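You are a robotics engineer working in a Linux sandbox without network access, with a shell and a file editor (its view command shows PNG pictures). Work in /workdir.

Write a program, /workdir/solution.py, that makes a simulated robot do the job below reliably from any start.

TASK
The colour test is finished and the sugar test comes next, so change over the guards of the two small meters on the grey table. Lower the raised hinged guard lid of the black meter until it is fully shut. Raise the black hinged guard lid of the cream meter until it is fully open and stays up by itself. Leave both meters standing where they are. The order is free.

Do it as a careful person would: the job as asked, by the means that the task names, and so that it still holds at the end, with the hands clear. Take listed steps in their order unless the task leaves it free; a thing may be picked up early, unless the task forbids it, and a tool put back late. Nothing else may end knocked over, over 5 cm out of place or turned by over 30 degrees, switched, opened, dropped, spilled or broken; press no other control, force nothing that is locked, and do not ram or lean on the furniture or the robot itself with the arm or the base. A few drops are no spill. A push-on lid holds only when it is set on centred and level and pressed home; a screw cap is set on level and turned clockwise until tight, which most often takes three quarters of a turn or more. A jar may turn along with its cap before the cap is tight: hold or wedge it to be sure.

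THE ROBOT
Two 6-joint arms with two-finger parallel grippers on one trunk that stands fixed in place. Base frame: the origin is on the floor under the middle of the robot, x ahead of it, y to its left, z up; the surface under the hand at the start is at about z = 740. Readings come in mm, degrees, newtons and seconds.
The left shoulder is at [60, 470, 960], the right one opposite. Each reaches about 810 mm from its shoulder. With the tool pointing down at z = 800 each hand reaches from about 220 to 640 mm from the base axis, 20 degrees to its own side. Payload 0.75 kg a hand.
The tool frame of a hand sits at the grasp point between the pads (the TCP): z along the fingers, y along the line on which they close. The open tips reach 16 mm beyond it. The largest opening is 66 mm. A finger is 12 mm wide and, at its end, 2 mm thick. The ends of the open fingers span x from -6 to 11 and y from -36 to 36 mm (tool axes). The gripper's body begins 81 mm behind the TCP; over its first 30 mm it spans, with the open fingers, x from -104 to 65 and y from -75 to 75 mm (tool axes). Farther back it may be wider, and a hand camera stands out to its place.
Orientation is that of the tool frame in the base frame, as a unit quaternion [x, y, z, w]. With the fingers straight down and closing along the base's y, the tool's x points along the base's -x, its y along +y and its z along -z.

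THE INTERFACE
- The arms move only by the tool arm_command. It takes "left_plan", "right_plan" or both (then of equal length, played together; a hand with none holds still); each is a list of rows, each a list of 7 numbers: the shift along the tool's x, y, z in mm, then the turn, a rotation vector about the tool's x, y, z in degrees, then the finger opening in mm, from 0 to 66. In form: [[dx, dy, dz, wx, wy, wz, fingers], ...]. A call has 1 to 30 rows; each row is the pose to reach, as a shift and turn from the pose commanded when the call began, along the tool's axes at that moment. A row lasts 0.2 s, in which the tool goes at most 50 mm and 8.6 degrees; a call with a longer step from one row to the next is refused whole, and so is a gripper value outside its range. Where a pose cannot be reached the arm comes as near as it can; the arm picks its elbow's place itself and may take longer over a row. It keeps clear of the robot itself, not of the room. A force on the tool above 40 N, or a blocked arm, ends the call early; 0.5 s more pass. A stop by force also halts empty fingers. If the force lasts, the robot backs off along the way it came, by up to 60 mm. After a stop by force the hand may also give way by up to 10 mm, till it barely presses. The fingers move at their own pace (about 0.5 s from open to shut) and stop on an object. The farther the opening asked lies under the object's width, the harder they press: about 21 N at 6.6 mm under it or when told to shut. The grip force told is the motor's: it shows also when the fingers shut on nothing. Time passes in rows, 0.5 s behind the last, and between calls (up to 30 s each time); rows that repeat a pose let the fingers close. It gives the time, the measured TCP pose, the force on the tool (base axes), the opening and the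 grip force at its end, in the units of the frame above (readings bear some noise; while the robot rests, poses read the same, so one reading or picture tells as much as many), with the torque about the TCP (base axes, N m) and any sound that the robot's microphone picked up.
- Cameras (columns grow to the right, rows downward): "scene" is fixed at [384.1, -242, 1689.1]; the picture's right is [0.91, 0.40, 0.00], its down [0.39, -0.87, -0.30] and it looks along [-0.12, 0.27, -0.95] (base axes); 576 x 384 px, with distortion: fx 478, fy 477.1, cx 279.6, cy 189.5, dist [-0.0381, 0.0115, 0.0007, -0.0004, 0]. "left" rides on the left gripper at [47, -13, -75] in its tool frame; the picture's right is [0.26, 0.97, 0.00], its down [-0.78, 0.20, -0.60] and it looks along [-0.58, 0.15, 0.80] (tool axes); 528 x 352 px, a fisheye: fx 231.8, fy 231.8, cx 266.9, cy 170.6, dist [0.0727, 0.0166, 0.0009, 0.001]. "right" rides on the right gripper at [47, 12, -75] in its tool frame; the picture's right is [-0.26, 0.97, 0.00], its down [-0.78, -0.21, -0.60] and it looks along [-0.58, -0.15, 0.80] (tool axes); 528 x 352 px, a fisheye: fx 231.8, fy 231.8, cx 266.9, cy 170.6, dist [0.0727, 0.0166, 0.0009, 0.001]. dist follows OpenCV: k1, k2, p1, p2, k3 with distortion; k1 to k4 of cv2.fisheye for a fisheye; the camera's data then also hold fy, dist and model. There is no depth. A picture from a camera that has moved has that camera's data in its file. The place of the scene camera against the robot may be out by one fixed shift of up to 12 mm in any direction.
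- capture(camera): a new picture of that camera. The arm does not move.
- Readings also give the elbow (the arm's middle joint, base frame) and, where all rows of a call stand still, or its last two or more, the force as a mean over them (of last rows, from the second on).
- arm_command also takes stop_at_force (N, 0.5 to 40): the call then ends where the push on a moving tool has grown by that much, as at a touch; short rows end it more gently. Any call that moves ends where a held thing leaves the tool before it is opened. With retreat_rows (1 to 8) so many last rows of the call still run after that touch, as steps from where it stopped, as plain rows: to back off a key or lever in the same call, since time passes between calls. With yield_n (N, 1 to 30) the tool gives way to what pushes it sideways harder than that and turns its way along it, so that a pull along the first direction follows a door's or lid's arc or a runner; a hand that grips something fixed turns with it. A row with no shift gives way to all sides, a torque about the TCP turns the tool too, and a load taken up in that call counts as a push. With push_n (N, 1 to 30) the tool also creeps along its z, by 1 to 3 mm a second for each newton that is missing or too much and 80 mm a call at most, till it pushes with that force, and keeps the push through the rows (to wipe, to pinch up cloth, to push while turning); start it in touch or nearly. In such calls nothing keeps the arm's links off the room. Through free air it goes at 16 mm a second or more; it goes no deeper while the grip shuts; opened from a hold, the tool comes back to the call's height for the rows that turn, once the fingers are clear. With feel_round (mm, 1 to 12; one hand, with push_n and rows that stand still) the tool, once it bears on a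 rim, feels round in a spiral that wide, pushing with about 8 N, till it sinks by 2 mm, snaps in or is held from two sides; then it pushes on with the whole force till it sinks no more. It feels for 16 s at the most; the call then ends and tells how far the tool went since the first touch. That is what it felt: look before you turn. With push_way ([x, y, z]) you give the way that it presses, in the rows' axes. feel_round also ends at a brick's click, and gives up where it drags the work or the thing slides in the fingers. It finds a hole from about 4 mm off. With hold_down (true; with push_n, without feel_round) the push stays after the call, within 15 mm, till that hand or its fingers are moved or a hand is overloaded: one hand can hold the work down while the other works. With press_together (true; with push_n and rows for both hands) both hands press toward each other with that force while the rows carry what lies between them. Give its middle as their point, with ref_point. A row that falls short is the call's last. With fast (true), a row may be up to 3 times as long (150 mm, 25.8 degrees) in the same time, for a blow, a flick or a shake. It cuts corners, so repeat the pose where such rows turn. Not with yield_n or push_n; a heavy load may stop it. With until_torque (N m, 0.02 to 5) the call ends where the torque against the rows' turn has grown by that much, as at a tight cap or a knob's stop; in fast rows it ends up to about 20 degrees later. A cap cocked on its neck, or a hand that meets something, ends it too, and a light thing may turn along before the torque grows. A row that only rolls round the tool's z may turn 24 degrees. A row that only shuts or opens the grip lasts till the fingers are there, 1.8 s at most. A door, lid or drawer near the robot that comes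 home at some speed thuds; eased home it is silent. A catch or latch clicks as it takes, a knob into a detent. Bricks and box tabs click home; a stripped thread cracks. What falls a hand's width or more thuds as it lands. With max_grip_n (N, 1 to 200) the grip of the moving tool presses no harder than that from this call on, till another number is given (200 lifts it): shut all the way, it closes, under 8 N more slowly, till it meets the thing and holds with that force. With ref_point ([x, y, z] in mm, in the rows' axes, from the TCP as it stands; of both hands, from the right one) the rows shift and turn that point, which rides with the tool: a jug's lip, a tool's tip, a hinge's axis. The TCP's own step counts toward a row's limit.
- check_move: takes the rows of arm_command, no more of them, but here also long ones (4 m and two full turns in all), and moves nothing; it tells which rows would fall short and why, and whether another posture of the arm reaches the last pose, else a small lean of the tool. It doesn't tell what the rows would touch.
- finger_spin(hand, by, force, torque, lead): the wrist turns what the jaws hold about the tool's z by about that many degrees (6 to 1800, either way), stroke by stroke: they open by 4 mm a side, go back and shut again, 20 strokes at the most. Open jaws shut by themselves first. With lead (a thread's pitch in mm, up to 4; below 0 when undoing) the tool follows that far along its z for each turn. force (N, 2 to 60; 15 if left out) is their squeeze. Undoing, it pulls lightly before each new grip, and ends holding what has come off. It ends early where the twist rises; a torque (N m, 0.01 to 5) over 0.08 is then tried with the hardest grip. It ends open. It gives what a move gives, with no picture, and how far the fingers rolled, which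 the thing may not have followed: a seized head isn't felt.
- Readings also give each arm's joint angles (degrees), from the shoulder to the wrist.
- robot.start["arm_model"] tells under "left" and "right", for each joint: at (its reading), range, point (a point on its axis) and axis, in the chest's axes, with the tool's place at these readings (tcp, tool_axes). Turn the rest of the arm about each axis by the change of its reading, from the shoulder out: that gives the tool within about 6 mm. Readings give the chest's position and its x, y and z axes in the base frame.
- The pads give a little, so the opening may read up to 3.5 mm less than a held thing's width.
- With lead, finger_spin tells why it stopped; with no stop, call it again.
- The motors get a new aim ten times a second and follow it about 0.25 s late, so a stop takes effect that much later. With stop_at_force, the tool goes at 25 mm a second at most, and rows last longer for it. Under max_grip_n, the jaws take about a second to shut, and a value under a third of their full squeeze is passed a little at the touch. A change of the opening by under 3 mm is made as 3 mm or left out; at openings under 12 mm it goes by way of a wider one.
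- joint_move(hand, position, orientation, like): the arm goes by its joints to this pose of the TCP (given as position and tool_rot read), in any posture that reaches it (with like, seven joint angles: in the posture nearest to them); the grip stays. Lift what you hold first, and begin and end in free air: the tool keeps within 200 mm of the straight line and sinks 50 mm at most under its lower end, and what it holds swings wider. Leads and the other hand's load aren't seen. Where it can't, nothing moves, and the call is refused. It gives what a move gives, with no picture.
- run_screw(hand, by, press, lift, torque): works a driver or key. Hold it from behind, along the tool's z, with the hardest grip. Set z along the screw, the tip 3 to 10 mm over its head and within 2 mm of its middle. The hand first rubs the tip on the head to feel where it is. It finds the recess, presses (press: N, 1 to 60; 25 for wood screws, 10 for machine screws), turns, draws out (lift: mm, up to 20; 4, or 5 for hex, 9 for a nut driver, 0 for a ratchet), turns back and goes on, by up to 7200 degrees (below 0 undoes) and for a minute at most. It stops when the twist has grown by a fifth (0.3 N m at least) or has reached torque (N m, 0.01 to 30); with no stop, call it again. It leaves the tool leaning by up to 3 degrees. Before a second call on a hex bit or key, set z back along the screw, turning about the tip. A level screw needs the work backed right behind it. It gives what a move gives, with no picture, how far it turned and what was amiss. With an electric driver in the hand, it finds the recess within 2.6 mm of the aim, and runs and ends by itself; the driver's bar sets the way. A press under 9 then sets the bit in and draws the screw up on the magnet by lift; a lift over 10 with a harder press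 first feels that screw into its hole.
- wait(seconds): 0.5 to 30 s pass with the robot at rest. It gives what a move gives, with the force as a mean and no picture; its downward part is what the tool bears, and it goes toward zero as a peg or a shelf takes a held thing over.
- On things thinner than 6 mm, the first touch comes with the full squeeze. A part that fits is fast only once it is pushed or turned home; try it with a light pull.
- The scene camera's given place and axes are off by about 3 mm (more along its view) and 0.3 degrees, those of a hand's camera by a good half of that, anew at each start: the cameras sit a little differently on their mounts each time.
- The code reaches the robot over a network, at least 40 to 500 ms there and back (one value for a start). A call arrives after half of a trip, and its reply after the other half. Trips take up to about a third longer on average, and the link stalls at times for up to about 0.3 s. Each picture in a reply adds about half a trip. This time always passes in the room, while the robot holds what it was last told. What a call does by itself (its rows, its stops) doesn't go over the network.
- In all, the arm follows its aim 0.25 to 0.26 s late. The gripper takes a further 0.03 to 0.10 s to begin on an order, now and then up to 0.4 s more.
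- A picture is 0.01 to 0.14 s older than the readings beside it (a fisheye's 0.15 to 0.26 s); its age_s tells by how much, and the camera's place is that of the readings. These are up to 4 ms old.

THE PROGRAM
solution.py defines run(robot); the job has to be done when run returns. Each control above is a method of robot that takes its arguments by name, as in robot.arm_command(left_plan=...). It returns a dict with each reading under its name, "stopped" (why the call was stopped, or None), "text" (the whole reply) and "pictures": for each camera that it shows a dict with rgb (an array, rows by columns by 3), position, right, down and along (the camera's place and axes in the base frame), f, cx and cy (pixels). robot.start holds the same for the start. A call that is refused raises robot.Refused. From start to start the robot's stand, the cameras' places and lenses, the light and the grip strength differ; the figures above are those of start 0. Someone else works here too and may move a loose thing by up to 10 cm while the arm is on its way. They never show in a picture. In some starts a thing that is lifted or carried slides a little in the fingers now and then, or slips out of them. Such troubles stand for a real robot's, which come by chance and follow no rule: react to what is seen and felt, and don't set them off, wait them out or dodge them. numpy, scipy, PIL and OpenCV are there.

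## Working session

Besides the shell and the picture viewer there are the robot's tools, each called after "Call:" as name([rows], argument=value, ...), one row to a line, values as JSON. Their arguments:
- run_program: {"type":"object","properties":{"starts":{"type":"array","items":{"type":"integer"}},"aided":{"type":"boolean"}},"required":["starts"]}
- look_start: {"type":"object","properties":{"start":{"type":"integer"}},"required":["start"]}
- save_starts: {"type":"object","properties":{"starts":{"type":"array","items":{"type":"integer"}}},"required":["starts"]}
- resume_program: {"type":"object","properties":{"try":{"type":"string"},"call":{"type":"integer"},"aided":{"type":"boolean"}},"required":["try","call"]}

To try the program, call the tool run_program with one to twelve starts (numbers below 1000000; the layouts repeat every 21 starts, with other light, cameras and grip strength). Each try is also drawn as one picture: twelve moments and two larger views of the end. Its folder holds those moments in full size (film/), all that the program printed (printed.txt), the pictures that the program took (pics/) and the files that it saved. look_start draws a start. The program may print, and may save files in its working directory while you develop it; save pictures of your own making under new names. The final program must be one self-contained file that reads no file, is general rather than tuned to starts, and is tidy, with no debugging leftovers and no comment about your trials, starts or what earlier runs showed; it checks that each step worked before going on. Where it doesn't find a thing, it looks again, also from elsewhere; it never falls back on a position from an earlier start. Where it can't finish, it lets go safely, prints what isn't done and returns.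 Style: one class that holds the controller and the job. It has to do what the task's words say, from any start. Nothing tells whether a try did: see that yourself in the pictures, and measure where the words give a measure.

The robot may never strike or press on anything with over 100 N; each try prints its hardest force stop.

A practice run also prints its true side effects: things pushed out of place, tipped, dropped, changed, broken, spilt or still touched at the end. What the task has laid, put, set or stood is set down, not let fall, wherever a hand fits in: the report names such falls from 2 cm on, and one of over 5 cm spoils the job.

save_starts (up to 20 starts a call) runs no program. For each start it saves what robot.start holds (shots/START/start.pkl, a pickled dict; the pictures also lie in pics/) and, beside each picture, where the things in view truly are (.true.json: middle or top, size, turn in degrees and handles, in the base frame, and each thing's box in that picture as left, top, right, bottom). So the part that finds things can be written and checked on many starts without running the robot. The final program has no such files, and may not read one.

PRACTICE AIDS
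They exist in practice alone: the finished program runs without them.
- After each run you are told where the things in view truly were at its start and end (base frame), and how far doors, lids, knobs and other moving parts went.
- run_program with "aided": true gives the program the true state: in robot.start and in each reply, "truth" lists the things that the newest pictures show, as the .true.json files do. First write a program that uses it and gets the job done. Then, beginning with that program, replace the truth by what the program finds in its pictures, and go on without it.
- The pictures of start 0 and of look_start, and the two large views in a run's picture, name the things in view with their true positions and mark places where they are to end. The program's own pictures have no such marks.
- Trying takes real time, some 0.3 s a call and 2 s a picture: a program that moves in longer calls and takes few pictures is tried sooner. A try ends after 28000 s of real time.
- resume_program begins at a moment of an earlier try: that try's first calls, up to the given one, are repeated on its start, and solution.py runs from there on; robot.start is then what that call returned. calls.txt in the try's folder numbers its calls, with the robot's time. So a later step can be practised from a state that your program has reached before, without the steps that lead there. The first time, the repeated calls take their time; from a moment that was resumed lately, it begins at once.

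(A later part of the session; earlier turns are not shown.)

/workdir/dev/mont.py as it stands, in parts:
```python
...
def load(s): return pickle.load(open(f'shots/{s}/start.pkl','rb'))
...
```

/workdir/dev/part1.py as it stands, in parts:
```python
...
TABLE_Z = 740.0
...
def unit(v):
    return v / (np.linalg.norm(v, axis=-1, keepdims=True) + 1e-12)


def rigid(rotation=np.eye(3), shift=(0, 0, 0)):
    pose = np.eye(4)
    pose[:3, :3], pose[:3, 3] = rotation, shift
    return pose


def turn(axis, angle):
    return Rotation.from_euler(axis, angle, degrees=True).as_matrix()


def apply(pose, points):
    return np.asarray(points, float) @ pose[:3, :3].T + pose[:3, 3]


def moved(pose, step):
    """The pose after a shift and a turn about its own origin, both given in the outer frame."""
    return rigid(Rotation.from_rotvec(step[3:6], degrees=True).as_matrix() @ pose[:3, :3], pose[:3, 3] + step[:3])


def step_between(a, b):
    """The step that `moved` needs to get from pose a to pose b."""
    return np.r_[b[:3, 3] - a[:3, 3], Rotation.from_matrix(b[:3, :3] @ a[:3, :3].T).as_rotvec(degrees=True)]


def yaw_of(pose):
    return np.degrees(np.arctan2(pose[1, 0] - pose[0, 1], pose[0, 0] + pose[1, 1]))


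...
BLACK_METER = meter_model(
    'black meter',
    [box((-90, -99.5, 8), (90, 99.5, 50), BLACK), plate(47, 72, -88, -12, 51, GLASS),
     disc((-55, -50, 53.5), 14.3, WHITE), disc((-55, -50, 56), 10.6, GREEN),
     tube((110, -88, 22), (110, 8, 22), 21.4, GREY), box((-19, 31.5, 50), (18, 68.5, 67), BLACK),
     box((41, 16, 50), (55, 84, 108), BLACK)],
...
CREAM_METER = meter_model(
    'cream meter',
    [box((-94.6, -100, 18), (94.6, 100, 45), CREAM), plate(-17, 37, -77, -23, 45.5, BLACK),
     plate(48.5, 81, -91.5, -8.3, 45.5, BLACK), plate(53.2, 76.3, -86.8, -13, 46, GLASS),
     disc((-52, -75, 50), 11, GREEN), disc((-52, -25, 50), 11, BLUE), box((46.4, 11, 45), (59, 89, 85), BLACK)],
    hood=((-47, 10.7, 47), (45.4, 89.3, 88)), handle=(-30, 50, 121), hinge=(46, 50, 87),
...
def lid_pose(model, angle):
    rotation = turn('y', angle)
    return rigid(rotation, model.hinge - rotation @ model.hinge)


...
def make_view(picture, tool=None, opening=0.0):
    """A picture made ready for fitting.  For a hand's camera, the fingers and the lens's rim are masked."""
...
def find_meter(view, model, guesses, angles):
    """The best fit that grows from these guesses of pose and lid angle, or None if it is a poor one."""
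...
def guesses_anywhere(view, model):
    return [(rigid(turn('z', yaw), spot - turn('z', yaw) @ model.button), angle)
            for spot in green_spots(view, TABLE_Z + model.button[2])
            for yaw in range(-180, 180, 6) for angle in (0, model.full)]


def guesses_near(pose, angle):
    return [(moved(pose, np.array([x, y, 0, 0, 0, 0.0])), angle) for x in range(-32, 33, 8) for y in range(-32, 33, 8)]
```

```bash
cd /workdir; cat > dev/part2.py <<'E'


# ---------------------------------------------------------------- the job

SIDE = {'left': 1, 'right': -1}
SLACK = np.array([.13, 1.0, 0, .55, .18, .32, .2])  # how far friction holds each joint behind its command
WRIST, REACH = 200, 575  # from the TCP back to the wrist, and from the shoulder to the wrist at most
CLEAR_Z = 1040  # a hand at this height passes over everything
FINGERS_DOWN = np.diag([-1.0, 1.0, -1.0])
WIDE, ENTRY, FORK, RELEASE = 66, 28, 13, 23  # openings of the fingers
LEAN = 30  # of the hand along the hinge, toward its own shoulder
PITCH_SHUT, PITCH_OPEN = 25, -20  # of the hand round the hinge; the fingers point to the meter's back above 0
HOME = 1.5  # a lid this near to its stop counts as being there


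class Trouble(Exception):
    """A step did not work."""


class GuardChange:
    def __init__(self, robot):
        self.robot = robot
        self.state = robot.start
        self.arms = robot.start['arm_model']
        self.lag = {hand: np.zeros(7) for hand in SIDE}  # joint commands less joint readings
        self.twist = {hand: np.eye(3) for hand in SIDE}  # from a hand's read orientation to its true one

    # ---- moving

    def tool(self, hand):
        read = Rotation.from_quat(self.state[f'{hand}_tool_rot']).as_matrix()
        return rigid(self.twist[hand] @ read, self.state[f'{hand}_position'])

    def shoulder(self, hand):
        return np.add(self.arms[hand]['point'][1], self.state['chest position'])

    def jacobian(self, hand, joints):
        arm, pose, axes, points = self.arms[hand], np.eye(4), [], []
        for axis, point, change in zip(arm['axis'], arm['point'], joints - arm['at']):
            axes.append(pose[:3, :3] @ axis)
            points.append(apply(pose, point))
            rotation = Rotation.from_rotvec(np.multiply(axis, change), degrees=True).as_matrix()
            pose = pose @ rigid(rotation, point - rotation @ point)
        return np.c_[np.radians(np.cross(axes, apply(pose, arm['tcp']) - points)), axes].T

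    def follow(self, hand, path, opening):
        """One call through these poses, each joint being led by as much as its friction will hold it back."""
        def as_read(pose):
            return rigid(self.twist[hand].T @ pose[:3, :3], pose[:3, 3])

        joints = np.array(self.state[f'{hand}_joint angles'])
        last, lead, rows = as_read(self.tool(hand)), self.lag[hand], []
        jacobian = self.jacobian(hand, joints)
        from_command = np.linalg.inv(moved(last, jacobian @ lead))
        for pose in map(as_read, path):
            change = np.linalg.pinv(jacobian, 1e-3) @ step_between(last, pose)
            joints, last, lead = joints + change, pose, np.clip(lead + 10 * change, -SLACK, SLACK)
            jacobian = self.jacobian(hand, joints)
            aim = from_command @ moved(pose, jacobian @ lead)
            rows.append(np.r_[aim[:3, 3], Rotation.from_matrix(aim[:3, :3]).as_rotvec(degrees=True), opening].tolist())
        self.state = self.robot.arm_command(**{f'{hand}_plan': rows + 2 * rows[-1:]})
        short = np.linalg.pinv(jacobian, 1e-3) @ step_between(as_read(self.tool(hand)), last)
        self.lag[hand] = np.clip(lead + short, -SLACK, SLACK)
        if self.state['stopped']:
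            raise Trouble(f'the {hand} arm was stopped: {self.state["stopped"]}')

    def go(self, hand, goal, opening, stride=20, within=10):
        """Moves straight to a pose by `stride` mm a row, and corrects till it is `within` so many mm."""
        for _ in range(5):
            start = self.tool(hand)
            step = step_between(start, goal)
            count = int(max(np.linalg.norm(step[:3]) / stride, np.linalg.norm(step[3:]) / 4)) + 1
            self.follow(hand, [moved(start, step * k / count) for k in range(1, min(count, 28) + 1)], opening)
            miss = np.linalg.norm(step_between(self.tool(hand), goal) * (1, 1, 1, 2, 2, 2))
            if miss < within:
                return
        if miss > 3 * within:
            raise Trouble(f'the {hand} hand does not get where it should')

    def grip(self, hand, opening):
        self.follow(hand, 3 * [self.tool(hand)], opening)

    def in_reach(self, hand, pose):
        return np.linalg.norm(apply(pose, (0, 0, -WRIST)) - self.shoulder(hand)) < REACH

    def lifted(self, hand, pose):
        """The pose raised to the clear height, and drawn in toward the shoulder if the arm needs that."""
        pose = rigid(pose[:3, :3], (*pose[:2, 3], max(pose[2, 3], CLEAR_Z)))
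        while not self.in_reach(hand, pose):
            pose[:2, 3] += 5 * unit(self.shoulder(hand)[:2] - pose[:2, 3])
        return pose

    def travel(self, hand, goal, within=10):
        """Goes to a pose by way of the clear height."""
        if self.tool(hand)[2, 3] < CLEAR_Z - 20:
            self.go(hand, self.lifted(hand, self.tool(hand)), self.state[f'{hand}_gripper_width'], within=20)
        if goal[2, 3] < CLEAR_Z:
            self.go(hand, self.lifted(hand, goal), WIDE, within=20)
        self.go(hand, goal, WIDE, within=within)

    def park(self, hand):
        self.travel(hand, rigid(FINGERS_DOWN, (300, SIDE[hand] * 480, 1080)), within=20)

    # ---- looking

    def look(self, camera):
        picture = dict(self.robot.capture(camera=camera)['pictures'][camera])
        if camera == 'scene':
            return make_view(picture)
        tool, twist = self.tool(camera), self.twist[camera]
        picture.update({axis: twist @ picture[axis] for axis in ('right', 'down', 'along')},
                       position=tool[:3, 3] + twist @ (picture['position'] - tool[:3, 3]))
        return make_view(picture, tool, self.state[f'{camera}_gripper_width'])

    def adopt(self, hand, meter, fit):
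        """Takes over what a hand's camera saw.  The meter stands level, so a tilt in the fit is the hand's own."""
        known = meter.pose is not None and abs(yaw_of(fit.pose @ np.linalg.inv(meter.pose))) < 8
        level = turn('z', yaw_of(meter.pose if known else fit.pose))
        error, tcp = level @ fit.pose[:3, :3].T, self.tool(hand)[:3, 3]
        self.twist[hand] = error @ self.twist[hand]
        meter.pose, meter.angle = rigid(level, tcp + error @ (fit.pose[:3, 3] - tcp)), fit.angle

    def locate(self, meter):
        """Finds a meter anywhere: in the scene camera's picture, else with each hand's camera from several places."""
        model, meter.pose = meter.model, None
        angles = np.arange(0, model.full + 1, 2.5)
        for hand in SIDE:
            self.park(hand)
        view = self.look('scene')
        if fit := find_meter(view, model, guesses_anywhere(view, model), angles):
            meter.pose, meter.angle = rigid(turn('z', yaw_of(fit.pose)), (*fit.pose[:2, 3], TABLE_Z)), fit.angle
            return
        for hand in sorted(SIDE, key=lambda hand: hand != meter.hand):
            for x, y in ((310, 240), (330, 60), (420, 170), (310, 400), (420, 350), (310, -50)):
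                self.travel(hand, rigid(FINGERS_DOWN, (x, SIDE[hand] * y, 1050)), within=20)
                view = self.look(hand)
                if fit := find_meter(view, model, guesses_anywhere(view, model), angles):
                    self.adopt(hand, meter, fit)
                    break
            self.park(hand)
            if meter.pose is not None:
                return
        raise Trouble('it is not to be seen')

    def observe(self, meter, doubt=120):
        """Updates a meter's pose and lid angle from its hand's camera; tells if it was seen near its known place."""
        model, view = meter.model, self.look(meter.hand)
        angles = [a for a in np.arange(0, model.full + 1, 2.5) if abs(a - meter.angle) < doubt]
        fit = find_meter(view, model, guesses_near(meter.pose, meter.angle), angles)
        if fit:
            self.adopt(meter.hand, meter, fit)
        return fit is not None

    # ---- working a lid

    def handle(self, meter, angle):
        return apply(meter.pose @ lid_pose(meter.model, angle), meter.model.handle)

    def fork_pose(self, meter, angle, back=0):
        """The hand's pose with the fingers astride the handle at this lid angle, or so far back from there."""
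        handle = self.handle(meter, angle)
        side = np.sign((self.shoulder(meter.hand) - handle) @ meter.pose[:3, 1])
        upright = turn('x', -side * LEAN) @ turn('z', side * 90) @ FINGERS_DOWN
        for pitch in np.arange(np.interp(angle, (0, meter.model.full), (PITCH_SHUT, PITCH_OPEN)), 40, .25):
            rotation = meter.pose[:3, :3] @ turn('y', -pitch) @ upright
            if self.in_reach(meter.hand, rigid(rotation, handle - max(back, 20) * rotation[:, 2])):
                return rigid(rotation, handle - (back + 2) * rotation[:, 2])
        raise Trouble('its handle is out of reach')

    def hover(self, meter):
        """Brings the nearer hand over the handle, and has it see the meter there."""
        for _ in range(4):
            if meter.pose is None:
                self.locate(meter)
            handle = self.handle(meter, meter.angle)
            hand = min(SIDE, key=lambda hand: np.linalg.norm(self.shoulder(hand) - handle))
            if hand != meter.hand:
                self.park(meter.hand)
                meter.hand = hand
            self.travel(hand, self.fork_pose(meter, meter.angle, 100))
            if not self.observe(meter):
                meter.pose = None
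            elif np.linalg.norm(self.handle(meter, meter.angle) - handle) < 45:
                return
        raise Trouble('the hand cannot make it out')

    def take_handle(self, meter):
        hand = meter.hand
        self.go(hand, self.fork_pose(meter, meter.angle, 45), WIDE, stride=10, within=3)
        handle = self.handle(meter, meter.angle)
        if not self.observe(meter) or np.linalg.norm(self.handle(meter, meter.angle) - handle) > 20:
            raise Trouble('it is not where it was')
        self.go(hand, self.fork_pose(meter, meter.angle, 28), ENTRY, stride=5, within=2)
        self.go(hand, self.fork_pose(meter, meter.angle), ENTRY, stride=4, within=2)
        self.grip(hand, FORK)

    def swing(self, meter):
        """Leads the lid to its stop in stages, looking after each how far the lid has come."""
        hand, led = meter.hand, meter.angle
        way = 1 if meter.goal else -1
        for _ in range(12):
            left = way * (meter.goal - meter.angle)
            last = left < 15
            sweep = left + 2.5 if last else min(left - 8, 27)
            angles = np.linspace(led, led + way * sweep, int(sweep / (.8 if last else 2.5)) + 2)[1:]
            self.follow(hand, [self.fork_pose(meter, angle) for angle in angles], FORK)
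            led, meter.angle = angles[-1], np.clip(meter.angle + way * sweep, 0, meter.model.full)
            self.observe(meter, doubt=15)
            offset = apply(np.linalg.inv(self.tool(hand)), self.handle(meter, meter.angle))
            if abs(offset[1]) > 10 or offset[2] > 15:
                raise Trouble('the handle has left the fingers')
            if last and way * (meter.goal - meter.angle) < HOME:
                return
        raise Trouble('its lid does not come to its stop')

    def let_go(self, hand):
        """Opens the fingers a little and draws them straight back."""
        self.grip(hand, RELEASE)
        pose = self.tool(hand)
        for back in (8, 18, 32):
            self.go(hand, pose @ rigid(shift=(0, 0, -back)), RELEASE, stride=4, within=4)

    def set_lid(self, meter):
        """Brings a lid to its goal and sees that it stays there with the hand clear."""
        self.hover(meter)
        for _ in range(3):
            if abs(meter.angle - meter.goal) < HOME:
                return
            try:
                self.take_handle(meter)
                self.swing(meter)
            finally:
                self.let_go(meter.hand)
            self.go(meter.hand, self.fork_pose(meter, meter.angle, 60), WIDE)
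            self.observe(meter)
        raise Trouble('its lid does not stay at its stop')

    def run(self):
        meters = [SimpleNamespace(model=BLACK_METER, goal=0, hand='right', pose=None, angle=None),
                  SimpleNamespace(model=CREAM_METER, goal=CREAM_METER.full, hand='left', pose=None, angle=None)]
        for meter in meters:
            try:
                self.set_lid(meter)
                print(f'{meter.model.name}: lid at {meter.angle:.1f} degrees')
            except (Trouble, self.robot.Refused) as trouble:
                print(f'{meter.model.name} not done: {trouble}')
            self.park(meter.hand)


def run(robot):
    GuardChange(robot).run()
E
cat > dev/tail.py <<'E'


# ==== development logging
import pickle as _pk, time as _tm, traceback as _tb


class _Spy:
    def __init__(s, robot):
        s._r = robot; s.start = robot.start; s.Refused = robot.Refused; s.log = [('start', {}, robot.start)]; s.truth = {}; s.t = 0

    def __getattr__(s, name):
        def call(**k):
            r = getattr(s._r, name)(**k)
            s.log.append((name, k, r)); s.t = r.get('t', s.t)
            for t in r.get('truth') or []:
                s.truth[t['name']] = t
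            if r.get('heard') or r.get('stopped'):
                _say('!!', name, r.get('heard'), r.get('stopped'))
            return r
        return call


_lines = []
def _say(*a):
    _lines.append(' '.join(str(x) for x in a))


def run(robot):
    np.set_printoptions(precision=1, suppress=True, linewidth=200)
    spy = _Spy(robot); job = GuardChange(spy); fits = []
    G = GuardChange
    f0, a0, fm0 = G.follow, G.adopt, find_meter
    import inspect
    def who():
        return '<'.join(f.function for f in inspect.stack(0)[2:6] if f.function not in ('run', 'follow'))
    def follow(s, hand, path, opening):
        try:
            f0(s, hand, path, opening)
        finally:
            e = step_between(path[-1], s.tool(hand)); F = np.array(s.state[hand + '_force'])
            _say('%3d %5.1f' % (len(spy.log) - 1, spy.t), hand[0], who(), len(path), 'to', path[-1][:3, 3], 'err', e, 'F %.0f' % np.linalg.norm(F), 'w', s.state[hand + '_gripper_width'], s.state[hand + '_finger_force'], 'J', np.round(s.state[hand + '_joint angles']).astype(int))
    def adopt(s, hand, meter, fit):
        before = None if meter.pose is None else meter.pose[:3, 3].copy()
        a0(s, hand, meter, fit)
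        n = 'colour meter' if meter.model is BLACK_METER else 'refractometer'
        tr = ''
        if n in spy.truth and n + ' lid' in spy.truth:
            tr = 'TRUE a %.1f at %s yaw %.0f' % (spy.truth[n + ' lid']['now'], spy.truth[n]['centre'][:2], spy.truth[n]['yaw'] + 90)
        _say('      SEE', who(), 'a %.1f' % meter.angle, 'pos', meter.pose[:3, 3], 'twist', Rotation.from_matrix(s.twist[hand]).as_rotvec(degrees=True), 'bar', apply(np.linalg.inv(s.tool(hand)), s.handle(meter, meter.angle)), tr)
    def fm(view, model, guesses, angles):
        t = _tm.process_time(); f = fm0(view, model, guesses, angles)
        fits.append((len(spy.log) - 1, model.name, view.lens, view.tool, guesses[len(guesses) // 2] if guesses else None, list(angles), f and vars(f), dict(spy.truth), dict(job.state)))
        _say('%3d   FIT' % (len(spy.log) - 1), model.name, 'NONE' if f is None else 'sc %.0f su %.2f/%.2f doubt %.2f' % (f.score, f.support, f.lid_support, f.angle_doubt), '%.1fs' % (_tm.process_time() - t))
        return f
    G.follow, G.adopt = follow, adopt; globals()['find_meter'] = fm
    try:
        job.run()
    except Exception:
        _tb.print_exc()
    finally:
        G.follow, G.adopt = f0, a0; globals()['find_meter'] = fm0
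        open('debug.txt', 'w').write('\n'.join(_lines) + '\n')
        _pk.dump(fits, open('fits.pkl', 'wb'))
        _pk.dump([(n, k, {a: b for a, b in r.items() if a != 'pictures'}) for n, k, r in spy.log], open('calls.pkl', 'wb'))
E
cat > dev/mk.sh <<'E'
#!/bin/bash
cd /workdir
if [ "$1" = final ]; then cat dev/part1.py dev/part2.py > solution.py; else cat dev/part1.py dev/part2.py dev/tail.py > solution.py; fi
python -m py_compile solution.py && rm -rf __pycache__; wc -l solution.py
E
chmod +x dev/mk.sh; dev/mk.sh
cat > dev/ik.py <<'E'
import sys,pickle; sys.path.insert(0,'.')
from solution import *
np.set_printoptions(precision=1,suppress=True,linewidth=170)
st=pickle.load(open('shots/0/start.pkl','rb'))
job=GuardChange(SimpleNamespace(start=st))
def fk(h,q):
    arm=job.arms[h]; pose=np.eye(4)
    for axis, point, change in zip(arm['axis'], arm['point'], q - arm['at']):
        rotation = Rotation.from_rotvec(np.multiply(axis, change), degrees=True).as_matrix()
        pose = pose @ rigid(rotation, point - rotation @ point)
    return rigid(shift=(0,0,960))@pose@rigid(np.array(arm['tool_axes']).T,arm['tcp'])
def ik(h,T,q):
    for i in range(200):
        d=np.linalg.pinv(job.jacobian(h,q),1e-4)@step_between(fk(h,q),T)
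        q=q+d/max(1,np.abs(d).max()/3)
    return q
if __name__=='__main__':
  print(fk('left',np.array(st['left_joint angles'])),job.tool('left'))
  for x,y in [(380,20),(430,70),(380,70)]:
    for M,h,dy in [(CREAM_METER,'left',0),(BLACK_METER,'right',-270)]:
        m=SimpleNamespace(model=M,hand=h,pose=rigid(shift=(x,y+dy,740)))
        q=np.array(st[h+'_joint angles'])
        for a,b in [(0,100),(0,0),(55,0),(M.full,0),(M.full,32),(M.full,100)]:
            T=job.fork_pose(m,a,b); q=ik(h,T,q); J=job.jacobian(h,q)[:,[0,1,3,4,5,6]]
            print(x,y,h,a,b,T[:3,3],'pitch %.0f'%np.degrees(np.arctan2(T[0,2],-T[2,2])),'x',T[:3,0],q,'reach %.0f'%np.linalg.norm(apply(T,(0,0,-200))-job.shoulder(h)))
E
python dev/ik.py; rm -rf __pycache__
```

```text
653 solution.py
[[  -1.     0.    -0.   333.3]
 [   0.     1.     0.   119.2]
 [   0.     0.    -1.  1029.3]
 [   0.     0.     0.     1. ]] [[  -1.     0.    -0.   333.6]
 [  -0.     1.     0.   119. ]
 [   0.     0.    -1.  1029.9]
 [   0.     0.     0.     1. ]]
380 20 left 0 100 [312.7 121.  941.1] pitch 25 x [-0.2 -0.9  0.5] [ 54.2  -0.8   0.  123.7  -0.7  18.8 137.9] reach 336
380 20 left 0 0 [349.3  71.  862.6] pitch 25 x [-0.2 -0.9  0.5] [ 54.1  18.5   0.  115.   -1.3   8.2 138.5] reach 374
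380 20 left 55 0 [410.2  71.  910.5] pitch 2 x [-0.  -0.9  0.5] [ 41.1  25.1  -0.   89.1  28.8  47.1 114. ] reach 471
380 20 left 110 0 [484.5  71.  888.4] pitch -19 x [ 0.2 -0.9  0.5] [ 32.   50.6   0.   49.4  35.4  80.  120.6] reach 573
380 20 left 110 32 [492.9  87.  914.8] pitch -18 x [ 0.2 -0.9  0.5] [ 30.2  48.5   0.   48.1  34.7  83.2 120.8] reach 575
380 20 left 110 100 [504.9 121.  972.6] pitch -14 x [ 0.1 -0.9  0.5] [ 27.1  42.4   0.   47.8  32.7  87.3 119.9] reach 575
380 20 right 0 100 [ 317.5 -251.   963.2] pitch 25 x [-0.2  0.9  0.5] [ 32.8 -19.6   0.  138.   28.2  28.1  94.9] reach 272
380 20 right 0 0 [ 354.1 -201.   884.7] pitch 25 x [-0.2  0.9  0.5] [ 37.4   2.1   0.  134.1  56.8  12.1  67.7] reach 290
380 20 right 55 0 [ 410.  -201.   924.9] pitch 3 x [-0.   0.9  0.5] [ 26.5  11.2   0.  107.7  34.2  49.1  95.4] reach 404
380 20 right 115 0 [ 479.6 -201.   897.6] pitch -20 x [0.2 0.9 0.5] [ 19.4  36.6   0.   73.9  35.5  79.6 105. ] reach 518
380 20 right 115 32 [ 489.  -217.   923.7] pitch -20 x [0.2 0.9 0.5] [ 17.4  35.7   0.   70.4  34.7  84.4 106. ] reach 527
380 20 right 115 100 [ 509.2 -251.   979. ] pitch -20 x [0.2 0.9 0.5] [ 13.2  35.7   0.   59.6  33.9  95.7 108.7] reach 553
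430 70 left 0 100 [362.7 171.  941.1] pitch 25 x [-0.2 -0.9  0.5] [ 40.9  -1.3  -0.  124.4  22.9  20.9 105.3] reach 334
430 70 left 0 0 [399.3 121.  862.6] pitch 25 x [-0.2 -0.9  0.5] [ 43.1  17.8  -0.  116.1  39.   10.6  90. ] reach 369
430 70 left 55 0 [460.2 121.  910.5] pitch 2 x [-0.  -0.9  0.5] [ 32.4  26.9  -0.   86.1  30.7  52.1 105.7] reach 481
430 70 left 110 0 [534.3 121.  888.5] pitch -11 x [ 0.1 -0.9  0.5] [ 26.2  50.1  -0.   49.1  32.2  77.8 112.9] reach 573
430 70 left 110 32 [539.2 137.  915.8] pitch -10 x [ 0.1 -0.9  0.5] [ 24.6  47.9  -0.   48.1  31.7  81.  113. ] reach 575
430 70 left 110 100 [544.7 171.  974.5] pitch -7 x [ 0.1 -0.9  0.5] [ 21.5  41.6  -0.   48.2  30.4  85.3 112.1] reach 575
430 70 right 0 100 [ 367.5 -201.   963.2] pitch 25 x [-0.2  0.9  0.5] [ 35.8  -6.3   0.  125.2  25.5  26.5  99.5] reach 330
430 70 right 0 0 [ 404.1 -151.   884.7] pitch 25 x [-0.2  0.9  0.5] [ 38.9  12.6   0.  118.8  39.7  14.4  86.4] reach 358
430 70 right 55 0 [ 460.  -151.   924.9] pitch 3 x [-0.   0.9  0.5] [ 29.3  22.6   0.   90.2  31.   52.9 102.5] reach 468
430 70 right 115 0 [ 529.5 -151.   897.7] pitch -16 x [0.1 0.9 0.5] [ 23.   49.   -0.   50.3  33.9  83.7 112.5] reach 571
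430 70 right 115 32 [ 536.6 -167.   924.5] pitch -15 x [0.1 0.9 0.5] [ 21.3  47.3  -0.   48.2  33.3  87.  112.8] reach 575
430 70 right 115 100 [ 544.3 -201.   983. ] pitch -10 x [0.1 0.9 0.5] [ 18.2  40.9  -0.   48.1  31.5  90.1 111.2] reach 575
380 70 left 0 100 [312.7 171.  941.1] pitch 25 x [-0.2 -0.9  0.5] [ 47.9  -7.6   0.  131.5  11.7  18.3 121.2] reach 301
380 70 left 0 0 [349.3 121.  862.6] pitch 25 x [-0.2 -0.9  0.5] [ 49.   13.    0.  124.1  32.3   5.6 101. ] reach 335
380 70 left 55 0 [410.2 121.  910.5] pitch 2 x [-0.  -0.9  0.5] [ 36.   19.8   0.   97.7  31.8  46.5 106.3] reach 441
380 70 left 110 0 [484.5 121.  888.4] pitch -20 x [ 0.2 -0.9  0.5] [ 27.2  45.1   0.   60.1  36.2  79.6 114.3] reach 552
380 70 left 110 32 [494.  137.  914.5] pitch -20 x [ 0.2 -0.9  0.5] [ 25.3  44.    0.   57.1  35.6  84.1 115.2] reach 558
380 70 left 110 100 [513.4 171.  970.1] pitch -19 x [ 0.2 -0.9  0.5] [ 21.3  43.2   0.   47.8  35.   94.2 117.5] reach 575
380 70 right 0 100 [ 317.5 -201.   963.2] pitch 25 x [-0.2  0.9  0.5] [ 42.5 -13.5  -0.  132.6  17.3  24.1 112.1] reach 297
380 70 right 0 0 [ 354.1 -151.   884.7] pitch 25 x [-0.2  0.9  0.5] [ 44.7   7.1  -0.  127.1  35.8   9.7  94.4] reach 322
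380 70 right 55 0 [ 410.  -151.   924.9] pitch 3 x [-0.   0.9  0.5] [ 32.8  15.3  -0.  101.7  32.   47.7 103.1] reach 427
380 70 right 115 0 [ 479.6 -151.   897.6] pitch -20 x [0.2 0.9 0.5] [ 24.6  40.5  -0.   66.9  36.1  79.4 110.9] reach 536
380 70 right 115 32 [ 489.  -167.   923.7] pitch -20 x [0.2 0.9 0.5] [ 22.6  39.4  -0.   63.7  35.4  84.  111.9] reach 544
380 70 right 115 100 [ 509.2 -201.   979. ] pitch -20 x [0.2 0.9 0.5] [ 18.4  39.2  -0.   53.3  34.8  95.  114.5] reach 566
```

```bash
cd /workdir; python - <<'E'
s=open('dev/part2.py').read()
s=s.replace("""LEAN = 30  # of the hand along the hinge, toward its own shoulder
PITCH_SHUT, PITCH_OPEN = 25, -20  # of the hand round the hinge; the fingers point to the meter's back above 0
""","""LEAN = 5, 30  # of the hand along the hinge toward its own shoulder, at a shut and at an open lid
PITCH = 25, -20  # of the hand round the hinge likewise; above 0 the fingers point to the meter's back
""")
s=s.replace("""        upright = turn('x', -side * LEAN) @ turn('z', side * 90) @ FINGERS_DOWN
        for pitch in np.arange(np.interp(angle, (0, meter.model.full), (PITCH_SHUT, PITCH_OPEN)), 40, .25):
            rotation = meter.pose[:3, :3] @ turn('y', -pitch) @ upright
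""","""        lean, best_pitch = (np.interp(angle, (0, meter.model.full), ends) for ends in (LEAN, PITCH))
        leaning = turn('x', -side * lean) @ turn('z', side * 90) @ FINGERS_DOWN
        for pitch in np.arange(best_pitch, 40, .25):
            rotation = meter.pose[:3, :3] @ turn('y', -pitch) @ leaning
""")
open('dev/part2.py','w').write(s)
E
dev/mk.sh; python dev/ik.py | grep -E " 0 0 | 0 100 | 55 0"; rm -rf __pycache__
```

```text
654 solution.py
380 20 left 0 100 [307.1  78.9 953.1] pitch 25 x [-0.  -1.   0.1] [ 66.4  13.2  -0.   97.2 -24.8  56.7 166.7] reach 443
380 20 left 0 0 [349.2  70.2 862.8] pitch 25 x [-0.  -1.   0.1] [ 61.8  25.3  -0.   97.6 -28.4  43.8 169.1] reach 442
380 20 left 55 0 [410.2  70.6 910.7] pitch 2 x [-0.  -1.   0.3] [ 44.8  28.8   0.   79.4  12.5  58.3 129. ] reach 502
380 20 right 0 100 [ 311.9 -208.9  975.2] pitch 25 x [-0.   1.   0.1] [ 55.5  -8.1  -0.  119.6 -22.2  51.7 155.6] reach 355
380 20 right 0 0 [ 354.  -200.2  884.9] pitch 25 x [-0.   1.   0.1] [ 50.3   6.5  -0.  121.9 -28.2  34.5 160.1] reach 345
380 20 right 55 0 [ 410.  -200.6  925.1] pitch 3 x [-0.   1.   0.3] [ 31.9  13.   -0.  101.3  15.5  54.7 113.6] reach 428
430 70 left 0 100 [357.1 128.9 953.1] pitch 25 x [-0.  -1.   0.1] [ 56.7   9.7   0.  102.3 -22.8  51.6 157.2] reach 424
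430 70 left 0 0 [399.2 120.2 862.8] pitch 25 x [-0.  -1.   0.1] [ 52.5  23.    0.  101.6 -26.6  38.7 159.8] reach 427
430 70 left 55 0 [460.2 120.6 910.7] pitch 2 x [-0.  -1.   0.3] [ 36.4  29.8   0.   77.6  14.5  60.8 120.2] reach 507
430 70 right 0 100 [ 361.9 -158.9  975.2] pitch 25 x [-0.   1.   0.1] [ 53.4   4.4   0.  104.9 -21.   53.  152.4] reach 415
430 70 right 0 0 [ 404.  -150.2  884.9] pitch 25 x [-0.   1.   0.1] [ 49.3  17.5   0.  105.5 -24.6  39.  154.9] reach 412
430 70 right 55 0 [ 460.  -150.6  925.1] pitch 3 x [-0.   1.   0.3] [ 33.9  25.3   0.   82.2  13.9  60.8 117.8] reach 493
380 70 left 0 100 [307.1 128.9 953.1] pitch 25 x [-0.  -1.   0.1] [ 63.3   5.4  -0.  108.2 -25.   52.7 165. ] reach 402
380 70 left 0 0 [349.2 120.2 862.8] pitch 25 x [-0.  -1.   0.1] [ 58.3  18.6  -0.  108.8 -30.1  38.4 168.7] reach 399
380 70 left 55 0 [410.2 120.6 910.7] pitch 2 x [-0.  -1.   0.3] [ 40.2  22.6  -0.   89.6  14.3  55.3 122.9] reach 470
380 70 right 0 100 [ 311.9 -158.9  975.2] pitch 25 x [-0.   1.   0.1] [ 60.3  -0.5   0.  110.9 -23.3  54.3 160.3] reach 391
380 70 right 0 0 [ 354.  -150.2  884.9] pitch 25 x [-0.   1.   0.1] [ 55.2  12.7   0.  112.9 -28.1  38.8 163.8] reach 383
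380 70 right 55 0 [ 410.  -150.6  925.1] pitch 3 x [-0.   1.   0.3] [ 37.6  17.9   0.   93.9  13.7  55.7 120.6] reach 455
```

```bash
cd /workdir; cat > dev/ik2.py <<'E'
from ik import *
import solution
for L,P in [(15,25),(15,20),(18,20),(20,18),(20,15),(25,15)]:
  solution.LEAN=(L,30); solution.PITCH=(P,-20); out=[]
  for x,y in [(380,20),(430,70),(380,70),(330,0),(330,120)]:
    for M,h,dy in [(CREAM_METER,'left',0),(BLACK_METER,'right',-270)]:
        m=SimpleNamespace(model=M,hand=h,pose=rigid(shift=(x,y+dy,740)))
        q=np.array(st[h+'_joint angles'])
        for a,b in [(0,100),(0,0)]:
            T=job.fork_pose(m,a,b); q=ik(h,T,q)
        out.append('%d/%d'%(q[5],q[6]))
  print(L,P,out)
E
python dev/ik2.py; rm -rf __pycache__ dev/__pycache__
```

```text
15 25 ['29/166', '21/146', '25/150', '26/143', '24/163', '25/155', '31/176', '21/158', '20/174', '30/171']
15 20 ['32/155', '26/135', '29/140', '31/134', '27/151', '29/144', '33/166', '24/143', '22/157', '32/161']
18 20 ['28/152', '23/127', '26/135', '28/128', '23/146', '25/138', '29/165', '21/135', '18/152', '28/158']
20 18 ['27/145', '24/118', '26/127', '28/121', '23/138', '25/130', '27/159', '21/125', '18/141', '26/151']
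20 15 ['29/140', '27/115', '29/124', '32/119', '26/132', '29/126', '29/153', '25/120', '20/133', '29/145']
25 15 ['24/130', '25/100', '25/111', '29/107', '21/118', '24/113', '22/145', '22/103', '16/114', '23/136']
```

```bash
cd /workdir; sed -i 's/^LEAN = 5, 30/LEAN = 20, 30/; s/^PITCH = 25, -20/PITCH = 17, -20/' dev/part2.py; dev/mk.sh
```

```text
654 solution.py
```

Call:
run_program(starts=[0,1], aided=true)

```text
start 0: the program ran to its end; ended at 156 s after 67 calls; force stops 0; side effects: none; picture: runs/006_start0/film.png
truly, at the start (base frame, mm): colour meter lid middle [430.0, -200.0, 903.0], turned to 115.0 degrees (shut 0.0, open 115.0); refractometer lid middle [368.0, 70.0, 820.0], turned to -0.0 degrees (shut 0.0, open 110.0); refractometer zero button middle [328.0, -5.0, 788.0], slid to -0.0 (shut 0.0, open 4.0); refractometer power switch middle [390.0, -30.0, 798.0], turned to 0.0 degrees (shut 0.0, open 90.0); refractometer middle [380.0, 20.0, 783.0], turned -90.0 degrees; refractometer read button middle [328.0, -55.0, 788.0], slid to -0.0 (shut 0.0, open 4.0); colour meter power switch middle [383.0, -300.0, 803.0], turned to 0.0 degrees (shut 0.0, open 90.0); colour meter read button middle [325.0, -300.0, 793.0], slid to -0.0 (shut 0.0, open 4.0); colour meter middle [401.0, -250.0, 794.0], turned -90.0 degrees
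truly, at the end (base frame, mm): colour meter lid middle [369.0, -200.0, 836.0], turned to -0.0 degrees (shut 0.0, open 115.0); refractometer lid middle [440.0, 70.0, 884.0], turned to 110.0 degrees (shut 0.0, open 110.0); colour meter read button middle [325.0, -300.0, 793.0], slid to -0.0 (shut 0.0, open 4.0); colour meter power switch middle [383.0, -300.0, 803.0], turned to 0.0 degrees (shut 0.0, open 90.0); colour meter middle [401.0, -250.0, 794.0], turned -90.0 degrees
truly, parts that move: colour meter lid turns from 0 (shut) to 115 (open) degrees: 115 at the start, -0 to 115 on the way, -0 at the end; refractometer lid turns from 0 (shut) to 110 (open) degrees: -0 at the start, -0 to 110 on the way, 110 at the end; refractometer zero button slides from 0 (shut) to 4 (open) mm: -0 at the start, -0 to -0 on the way, -0 at the end; refractometer power switch turns from 0 (shut) to 90 (open) degrees: 0 at the start, 0 to 0 on the way, 0 at the end; refractometer read button slides from 0 (shut) to 4 (open) mm: -0 at the start, -0 to -0 on the way, -0 at the end; colour meter power switch turns from 0 (shut) to 90 (open) degrees: 0 at the start, 0 to 0 on the way, 0 at the end; colour meter read button slides from 0 (shut) to 4 (open) mm: -0 at the start, -0 to -0 on the way, -0 at the end
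black meter: lid at -0.0 degrees
cream meter: lid at 110.2 degrees

start 1: the program ran to its end; ended at 212 s after 112 calls; force stops 0; side effects: none; picture: runs/006_start1/film.png
truly, at the start (base frame, mm): colour meter lid middle [480.0, -150.0, 903.0], turned to 115.0 degrees (shut 0.0, open 115.0); refractometer lid middle [418.0, 120.0, 820.0], turned to -0.0 degrees (shut 0.0, open 110.0); refractometer zero button middle [378.0, 45.0, 788.0], slid to -0.0 (shut 0.0, open 4.0); refractometer power switch middle [440.0, 20.0, 798.0], turned to 0.0 degrees (shut 0.0, open 90.0); refractometer read button middle [378.0, -5.0, 788.0], slid to -0.0 (shut 0.0, open 4.0); refractometer middle [430.0, 70.0, 783.0], turned -90.0 degrees; colour meter read button middle [375.0, -250.0, 793.0], slid to -0.0 (shut 0.0, open 4.0); colour meter power switch middle [433.0, -250.0, 803.0], turned to 0.0 degrees (shut 0.0, open 90.0); colour meter middle [451.0, -200.0, 794.0], turned -90.0 degrees
truly, at the end (base frame, mm): colour meter lid middle [418.0, -150.0, 836.0], turned to -0.0 degrees (shut 0.0, open 115.0); refractometer lid middle [482.0, 120.0, 885.0], turned to 102.6 degrees (shut 0.0, open 110.0); colour meter read button middle [375.0, -250.0, 793.0], slid to -0.0 (shut 0.0, open 4.0); colour meter power switch middle [433.0, -250.0, 803.0], turned to 0.0 degrees (shut 0.0, open 90.0); colour meter middle [450.0, -200.0, 794.0], turned -90.0 degrees
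truly, parts that move: colour meter lid turns from 0 (shut) to 115 (open) degrees: 115 at the start, -0 to 115 on the way, -0 at the end; refractometer lid turns from 0 (shut) to 110 (open) degrees: -0 at the start, -0 to 110 on the way, 102.6 at the end; refractometer zero button slides from 0 (shut) to 4 (open) mm: -0 at the start, -0 to -0 on the way, -0 at the end; refractometer power switch turns from 0 (shut) to 90 (open) degrees: 0 at the start, 0 to 0 on the way, 0 at the end; refractometer read button slides from 0 (shut) to 4 (open) mm: -0 at the start, -0 to -0 on the way, -0 at the end; colour meter read button slides from 0 (shut) to 4 (open) mm: -0 at the start, -0 to -0 on the way, -0 at the end; colour meter power switch turns from 0 (shut) to 90 (open) degrees: 0 at the start, 0 to 0 on the way, 0 at the end
black meter: lid at 0.2 degrees
cream meter not done: its lid does not stay at its stop
```

```bash
cd /workdir; cat runs/006_start0/debug.txt | cut -c1-230
```

```text
  1   4.9 l go<travel<park<locate 19 to [ 300.  480. 1080.] err [-2.1  0.4 -1.6 -0.9 -0.2 -0.1] F 6 w 66.0 0.1 J [ -3 -23   0 109   1  94  -3]
  2   9.3 r go<travel<park<locate 16 to [ 300. -480. 1080.] err [ 0.4 -0.7 -1.3  0.8  0.   0. ] F 15 w 66.0 0.1 J [ -3 -22   0 109   1  94  -3]
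  3   FIT black meter sc 32 su 0.77/0.87 doubt 0.99 1.6s
  4  17.9 r go<travel<hover<set_lid 26 to [ 506.8 -248.6 1040. ] err [ 2.3 -0.4 -4.9 -0.   0.2 -0.1] F 26 w 66.0 0.0 J [ 13  36   0  49  35 104 115]
  5  19.8 r go<travel<hover<set_lid 3 to [ 511.3 -246.4  980.3] err [-1.1  2.1 -6.2 -0.5  0.5 -0.1] F 9 w 66.0 0.0 J [ 14  37   0  59  34  95 110]
  6   FIT black meter sc 32 su 0.69/0.49 doubt 1.00 0.9s
      SEE observe<hover<set_lid a 115.7 pos [ 379.4 -245.6  742.2] twist [-0.4 -0.9  1.8] bar [ 3.  -3.1 95.5] TRUE a 115.0 at [401.0, -250.0] yaw 0
  7  23.4 r go<take_handle<set_lid 5 to [ 493.  -219.6  935.8] err [ 1.4 -1.6 -6.1 -0.2  0.7  0. ] F 25 w 66.0 0.1 J [ 16  36   0  69  35  86 108]
  8  24.9 r go<take_handle<set_lid 1 to [ 493.  -219.6  935.8] err [-1.9  1.7 -3.6 -0.1  0.2  0.1] F 26 w 66.0 0.1 J [ 17  35   0  70  36  85 108]
  9  26.4 r go<take_handle<set_lid 1 to [ 493.  -219.6  935.8] err [-1.5  1.3  0.3 -0.3  0.1  0. ] F 10 w 66.0 0.1 J [ 17  35   0  69  35  86 109]
 10   FIT black meter sc 33 su 0.71/0.62 doubt 0.67 1.0s
      SEE observe<take_handle<set_lid a 114.6 pos [ 382.8 -249.8  743.8] twist [-1.3 -1.5  2.5] bar [-2.1  2.7 41.2] TRUE a 114.8 at [401.0, -250.0] yaw 0
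 11  29.8 r go<take_handle<set_lid 3 to [ 490.5 -215.3  924.7] err [ 0.4 -0.9  2.2 -0.1 -0.4 -0.1] F 8 w 28.0 0.1 J [ 17  35   0  71  36  84 108]
 12  31.2 r go<take_handle<set_lid 1 to [ 490.5 -215.3  924.7] err [-0.2  0.3  0.6  0.2 -0.   0.1] F 22 w 28.0 0.0 J [ 17  36   0  71  37  84 107]
 13  34.0 r go<take_handle<set_lid 8 to [ 482.3 -201.3  901.9] err [-0.5  0.1 -0.5  0.2 -0.3  0.1] F 7 w 28.0 0.0 J [ 19  36   0  75  38  79 106]
 14  36.1 r grip<take_handle<set_lid 3 to [ 481.8 -201.2  901.4] err [-1.   0.2 -1.8  0.1  0.3 -0. ] F 4 w 13.0 0.2 J [ 19  36   0  75  38  79 106]
 15  39.5 r swing<set_lid 11 to [ 454.7 -201.1  923.1] err [-0.9 -0.  -5.3 -0.2  0.2 -0.2] F 21 w 13.0 0.0 J [ 22  26   0  87  34  70 105]
 16   FIT black meter NONE 0.7s
 17  44.1 r swing<set_lid 11 to [ 420.5 -200.8  929.6] err [-0.4 -0.3 -1.1 -0.1 -0.1 -0.3] F 19 w 13.0 0.2 J [ 26  15   0 100  29  58 106]
 18   FIT black meter NONE 0.7s
 19  48.8 r swing<set_lid 11 to [ 387.  -200.6  919.9] err [-2.   0.6  0.5 -0.  -0.3 -0. ] F 18 w 13.0 0.2 J [ 32   7   0 112  24  45 108]
 20   FIT black meter NONE 0.7s
 21  53.4 r swing<set_lid 11 to [ 362.6 -200.4  897.6] err [-0.3  0.   0.3 -0.3 -0.4 -0.1] F 17 w 13.0 0.2 J [ 38   4   0 122  16  31 116]
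 22   FIT black meter NONE 0.7s
 23  58.6 r swing<set_lid 14 to [ 355.9 -200.4  885.8] err [-0.6  0.6  0.4  0.2 -0.4 -0.3] F 6 w 13.0 0.1 J [ 40   4   0 125  13  25 120]
 24   FIT black meter NONE 0.6s
 25  61.7 r grip<let_go<set_lid 3 to [ 355.3 -199.8  886.2] err [-1.3 -0.4 -1.5 -0.3  0.2  0.3] F 5 w 23.0 0.0 J [ 40   4   0 125  13  25 120]
 26  63.4 r go<let_go<set_lid 2 to [ 351.8 -202.9  891.9] err [-0.6 -0.6 -0.3 -0.1  0.   0.2] F 16 w 23.0 0.1 J [ 40   3   0 126  12  27 120]
 27  65.2 r go<let_go<set_lid 3 to [ 349.  -206.3  900.9] err [-1.1  0.  -1.3 -0.1  0.   0.2] F 15 w 23.0 0.1 J [ 40   1   0 126  12  28 120]
 28  67.2 r go<let_go<set_lid 4 to [ 345.1 -211.1  913.4] err [-0.2 -1.3 -0.6  0.1 -0.  -0.2] F 12 w 23.0 0.1 J [ 39  -2   0 126  11  30 121]
 29  68.8 r go<set_lid 2 to [ 340.7 -220.8  942.7] err [ 0.3 -0.1  0.3 -0.2 -0.1  0. ] F 11 w 66.0 0.1 J [ 38  -6   0 125  10  37 122]
 30   FIT black meter sc 34 su 0.77/0.74 doubt 0.69 1.0s
      SEE observe<set_lid a -0.0 pos [ 381.1 -250.6  741.1] twist [-1.8 -1.7  2.9] bar [-0.9 -3.  64. ] TRUE a -0.0 at [401.0, -250.0] yaw 0
 31  72.6 r go<travel<park 5 to [ 341.  -220.9 1040. ] err [-0.9 -1.8  0.7  0.   0.  -0.2] F 9 w 66.0 0.1 J [ 38 -13   0 112   7  56 126]
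 32  78.5 r go<travel<park 23 to [ 300. -480. 1080.] err [-2.2 -1.5  2.4  0.8 -0.3 -0.1] F 8 w 66.0 0.0 J [ -5 -22   0 108   2  96  -2]
 33  79.9 l go<travel<park<locate 1 to [ 300.  480. 1080.] err [ 1.7  0.5 -5.6 -0.3  1.1 -0. ] F 13 w 66.0 0.0 J [ -3 -21   0 109   0  94  -3]
 34  81.4 r go<travel<park<locate 1 to [ 300. -480. 1080.] err [-0.1 -2.5  0.3  0.2 -0.2 -0.1] F 6 w 66.0 0.1 J [ -4 -21   0 108   2  95  -1]
 35   FIT cream meter sc 82 su 0.91/0.77 doubt 1.38 1.7s
 36  89.4 l go<travel<hover<set_lid 23 to [ 327.7  110.4 1040. ] err [-0.8 -0.4 -6.8  1.1  0.7 -0.2] F 15 w 66.0 0.1 J [ 54   2   0  97   0  57 141]
 37  91.4 l go<travel<hover<set_lid 4 to [327.7 110.4 955.2] err [-0.8  1.3 -8.2  0.6  0.6  0.1] F 8 w 66.0 0.2 J [ 54   6   0 109  -1  40 141]
 38   FIT cream meter sc 34 su 0.77/0.72 doubt 1.05 1.0s
      SEE observe<hover<set_lid a 0.9 pos [378.9  17.6 739.5] twist [-0.7  1.6  0.6] bar [11.1 -0.4 98. ] TRUE a -0.0 at [380.0, 20.0] yaw 0
 39  95.4 l go<take_handle<set_lid 6 to [336.8  83.7 904. ] err [ 1.9 -1.4 -5.5  0.4 -0.3  0.1] F 8 w 66.0 0.0 J [ 56  15   0 107  -6  32 146]
 40  96.8 l go<take_handle<set_lid 1 to [336.8  83.7 904. ] err [-1.7  0.5 -8.3  0.7  0.9 -0.5] F 16 w 66.0 0.0 J [ 56  15   0 107  -4  33 144]
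 41  98.2 l go<take_handle<set_lid 1 to [336.8  83.7 904. ] err [ 0.6  0.2 -1.7 -0.1  0.   0.2] F 17 w 66.0 0.0 J [ 56  14   0 107  -5  33 146]
 42   FIT cream meter sc 29 su 0.72/0.67 doubt 0.68 0.9s
      SEE observe<take_handle<set_lid a -0.7 pos [380.8  16.  739.9] twist [-1.1  0.9  0.8] bar [ 1.4  0.3 47.7] TRUE a -0.0 at [380.0, 20.0] yaw 0
 43 101.8 l go<take_handle<set_lid 4 to [342.2  76.2 887. ] err [ 1.4 -1.8  2.2 -0.6 -0.4  0.2] F 15 w 28.0 0.0 J [ 56  17   0 105  -5  31 145]
 44 103.3 l go<take_handle<set_lid 1 to [342.2  76.2 887. ] err [-0.6 -0.6 -0.8 -0.1  0.1 -0.2] F 3 w 28.0 0.1 J [ 56  17   0 106  -5  32 144]
 45 105.9 l go<take_handle<set_lid 7 to [349.9  66.7 861.8] err [ 0.3 -1.9  1.4 -0.1 -0.3 -0.4] F 15 w 28.0 0.1 J [ 55  22   0 104  -5  29 145]
 46 107.3 l go<take_handle<set_lid 1 to [349.9  66.7 861.8] err [-0.5 -0.1  0.1  0.1  0.3  0.3] F 5 w 28.0 0.0 J [ 55  22   0 104  -5  29 145]
 47 109.3 l grip<take_handle<set_lid 3 to [349.4  66.6 861.9] err [-0.3  1.  -1.   0.1  0.2  0.4] F 4 w 13.0 0.0 J [ 55  22   0 104  -6  29 146]
 48 112.8 l swing<set_lid 11 to [373.6  66.7 892.9] err [-1.1 -0.5 -0.5  0.1  0.3 -0.1] F 13 w 13.2 0.3 J [ 49  23   0  94  12  42 129]
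 49   FIT cream meter sc 29 su 0.79/0.90 doubt 0.63 0.6s
      SEE observe<swing<set_lid a 26.9 pos [379.9  17.1 738.8] twist [-1.2  1.3  0.8] bar [-1.6 -0.8  1.6] TRUE a 26.7 at [380.0, 20.0] yaw 0
 50 117.4 l swing<set_lid 11 to [407.9  67.9 908.9] err [-0.9  0.2 -0.5  0.1  0.4 -0.1] F 20 w 13.2 0.0 J [ 43  28   0  82  22  55 122]
 51   FIT cream meter sc 28 su 0.74/0.79 doubt 0.69 0.8s
      SEE observe<swing<set_lid a 53.6 pos [380.   17.7 738.3] twist [-1.2  1.4  0.8] bar [-0.3 -1.3  1.8] TRUE a 53.5 at [380.0, 20.0] yaw 0
 52 122.1 l swing<set_lid 11 to [447.1  68.5 907.6] err [-0.3 -0.3 -1.5 -0.2  0.1 -0.3] F 23 w 13.0 0.4 J [ 37  38   0  67  28  68 119]
 53   FIT cream meter sc 32 su 0.80/0.72 doubt 0.72 0.7s
      SEE observe<swing<set_lid a 80.6 pos [380.9  17.8 738. ] twist [-1.3  1.2  0.8] bar [ 0.2 -1.3  0.5] TRUE a 81.1 at [380.0, 20.0] yaw 0
 54 126.4 l swing<set_lid 9 to [476.1  68.7 894.1] err [-0.3 -0.7 -2.  -0.1  0.6  0.2] F 30 w 13.0 0.0 J [ 34  48   0  52  33  79 121]
 55   FIT cream meter sc 27 su 0.74/0.59 doubt 0.98 0.8s
      SEE observe<swing<set_lid a 103.3 pos [380.5  18.6 738.6] twist [-1.4  1.2  0.6] bar [-0.5 -1.3 -0.3] TRUE a 103.4 at [380.0, 20.0] yaw 0
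 56 131.2 l swing<set_lid 12 to [485.9  69.6 886.1] err [-2.3 -0.8 -1.8 -0.1  0.9 -0.5] F 7 w 14.2 2.2 J [ 33  51   0  48  34  80 121]
 57   FIT cream meter sc 25 su 0.70/0.51 doubt 0.94 0.8s
      SEE observe<swing<set_lid a 109.5 pos [380.5  18.6 738.1] twist [-1.5  1.1  0.4] bar [ 0.8  0.  -0.9] TRUE a 110.0 at [380.0, 20.0] yaw 0
 58 135.4 l grip<let_go<set_lid 3 to [483.6  68.8 884.3] err [-0.7 -0.4 -0.1 -0.   0.1 -0.2] F 3 w 22.4 0.1 J [ 33  51   0  48  34  80 120]
 59 137.2 l go<let_go<set_lid 3 to [485.2  72.4 890.7] err [ 3.1  1.3 -3.2  0.4 -0.4  0.6] F 11 w 22.6 0.6 J [ 32  51   0  48  33  81 121]
 60 138.8 l go<let_go<set_lid 2 to [485.2  72.4 890.7] err [ 2.7  1.  -2.6  0.1 -0.5  0.3] F 28 w 22.4 0.0 J [ 32  51   0  48  33  81 121]
 61 140.3 l go<let_go<set_lid 1 to [485.2  72.4 890.7] err [-0.5  0.8  0.2  0.2  0.4 -0.1] F 6 w 22.4 0.1 J [ 32  51   0  47  34  82 121]
 62 142.1 l go<let_go<set_lid 3 to [488.   77.4 898.9] err [-1.9 -0.2 -0.7  0.3  0.8 -0.5] F 10 w 22.4 0.0 J [ 32  51   0  46  34  84 121]
 63 144.1 l go<let_go<set_lid 4 to [492.   84.4 910.4] err [ 1.1  0.2  0.7  0.  -0.2 -0.5] F 10 w 22.4 0.1 J [ 31  50   0  45  33  85 121]
 64 145.8 l go<set_lid 2 to [498.8  99.5 937. ] err [ 0.4  1.   3.8 -0.3 -0.4 -0. ] F 34 w 66.0 0.1 J [ 30  46   0  48  32  85 121]
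 65   FIT cream meter sc 42 su 0.76/0.74 doubt 0.77 1.0s
      SEE observe<set_lid a 110.2 pos [379.4  18.  739.1] twist [-1.3  1.4  0.4] bar [-0.4 -0.4 65.9] TRUE a 110.0 at [380.0, 20.0] yaw 0
 66 149.7 l go<travel<park 6 to [ 468.6  126.2 1040. ] err [ 0.8  1.2  5.6 -0.4 -0.6  0.2] F 8 w 66.0 0.0 J [ 28  34   0  48  32  94 125]
 67 155.9 l go<travel<park 25 to [ 300.  480. 1080.] err [-6.6  3.2  2.3 -1.7 -1.4  0.2] F 14 w 66.0 0.0 J [ -4 -25   0 111   1  92  -4]
```

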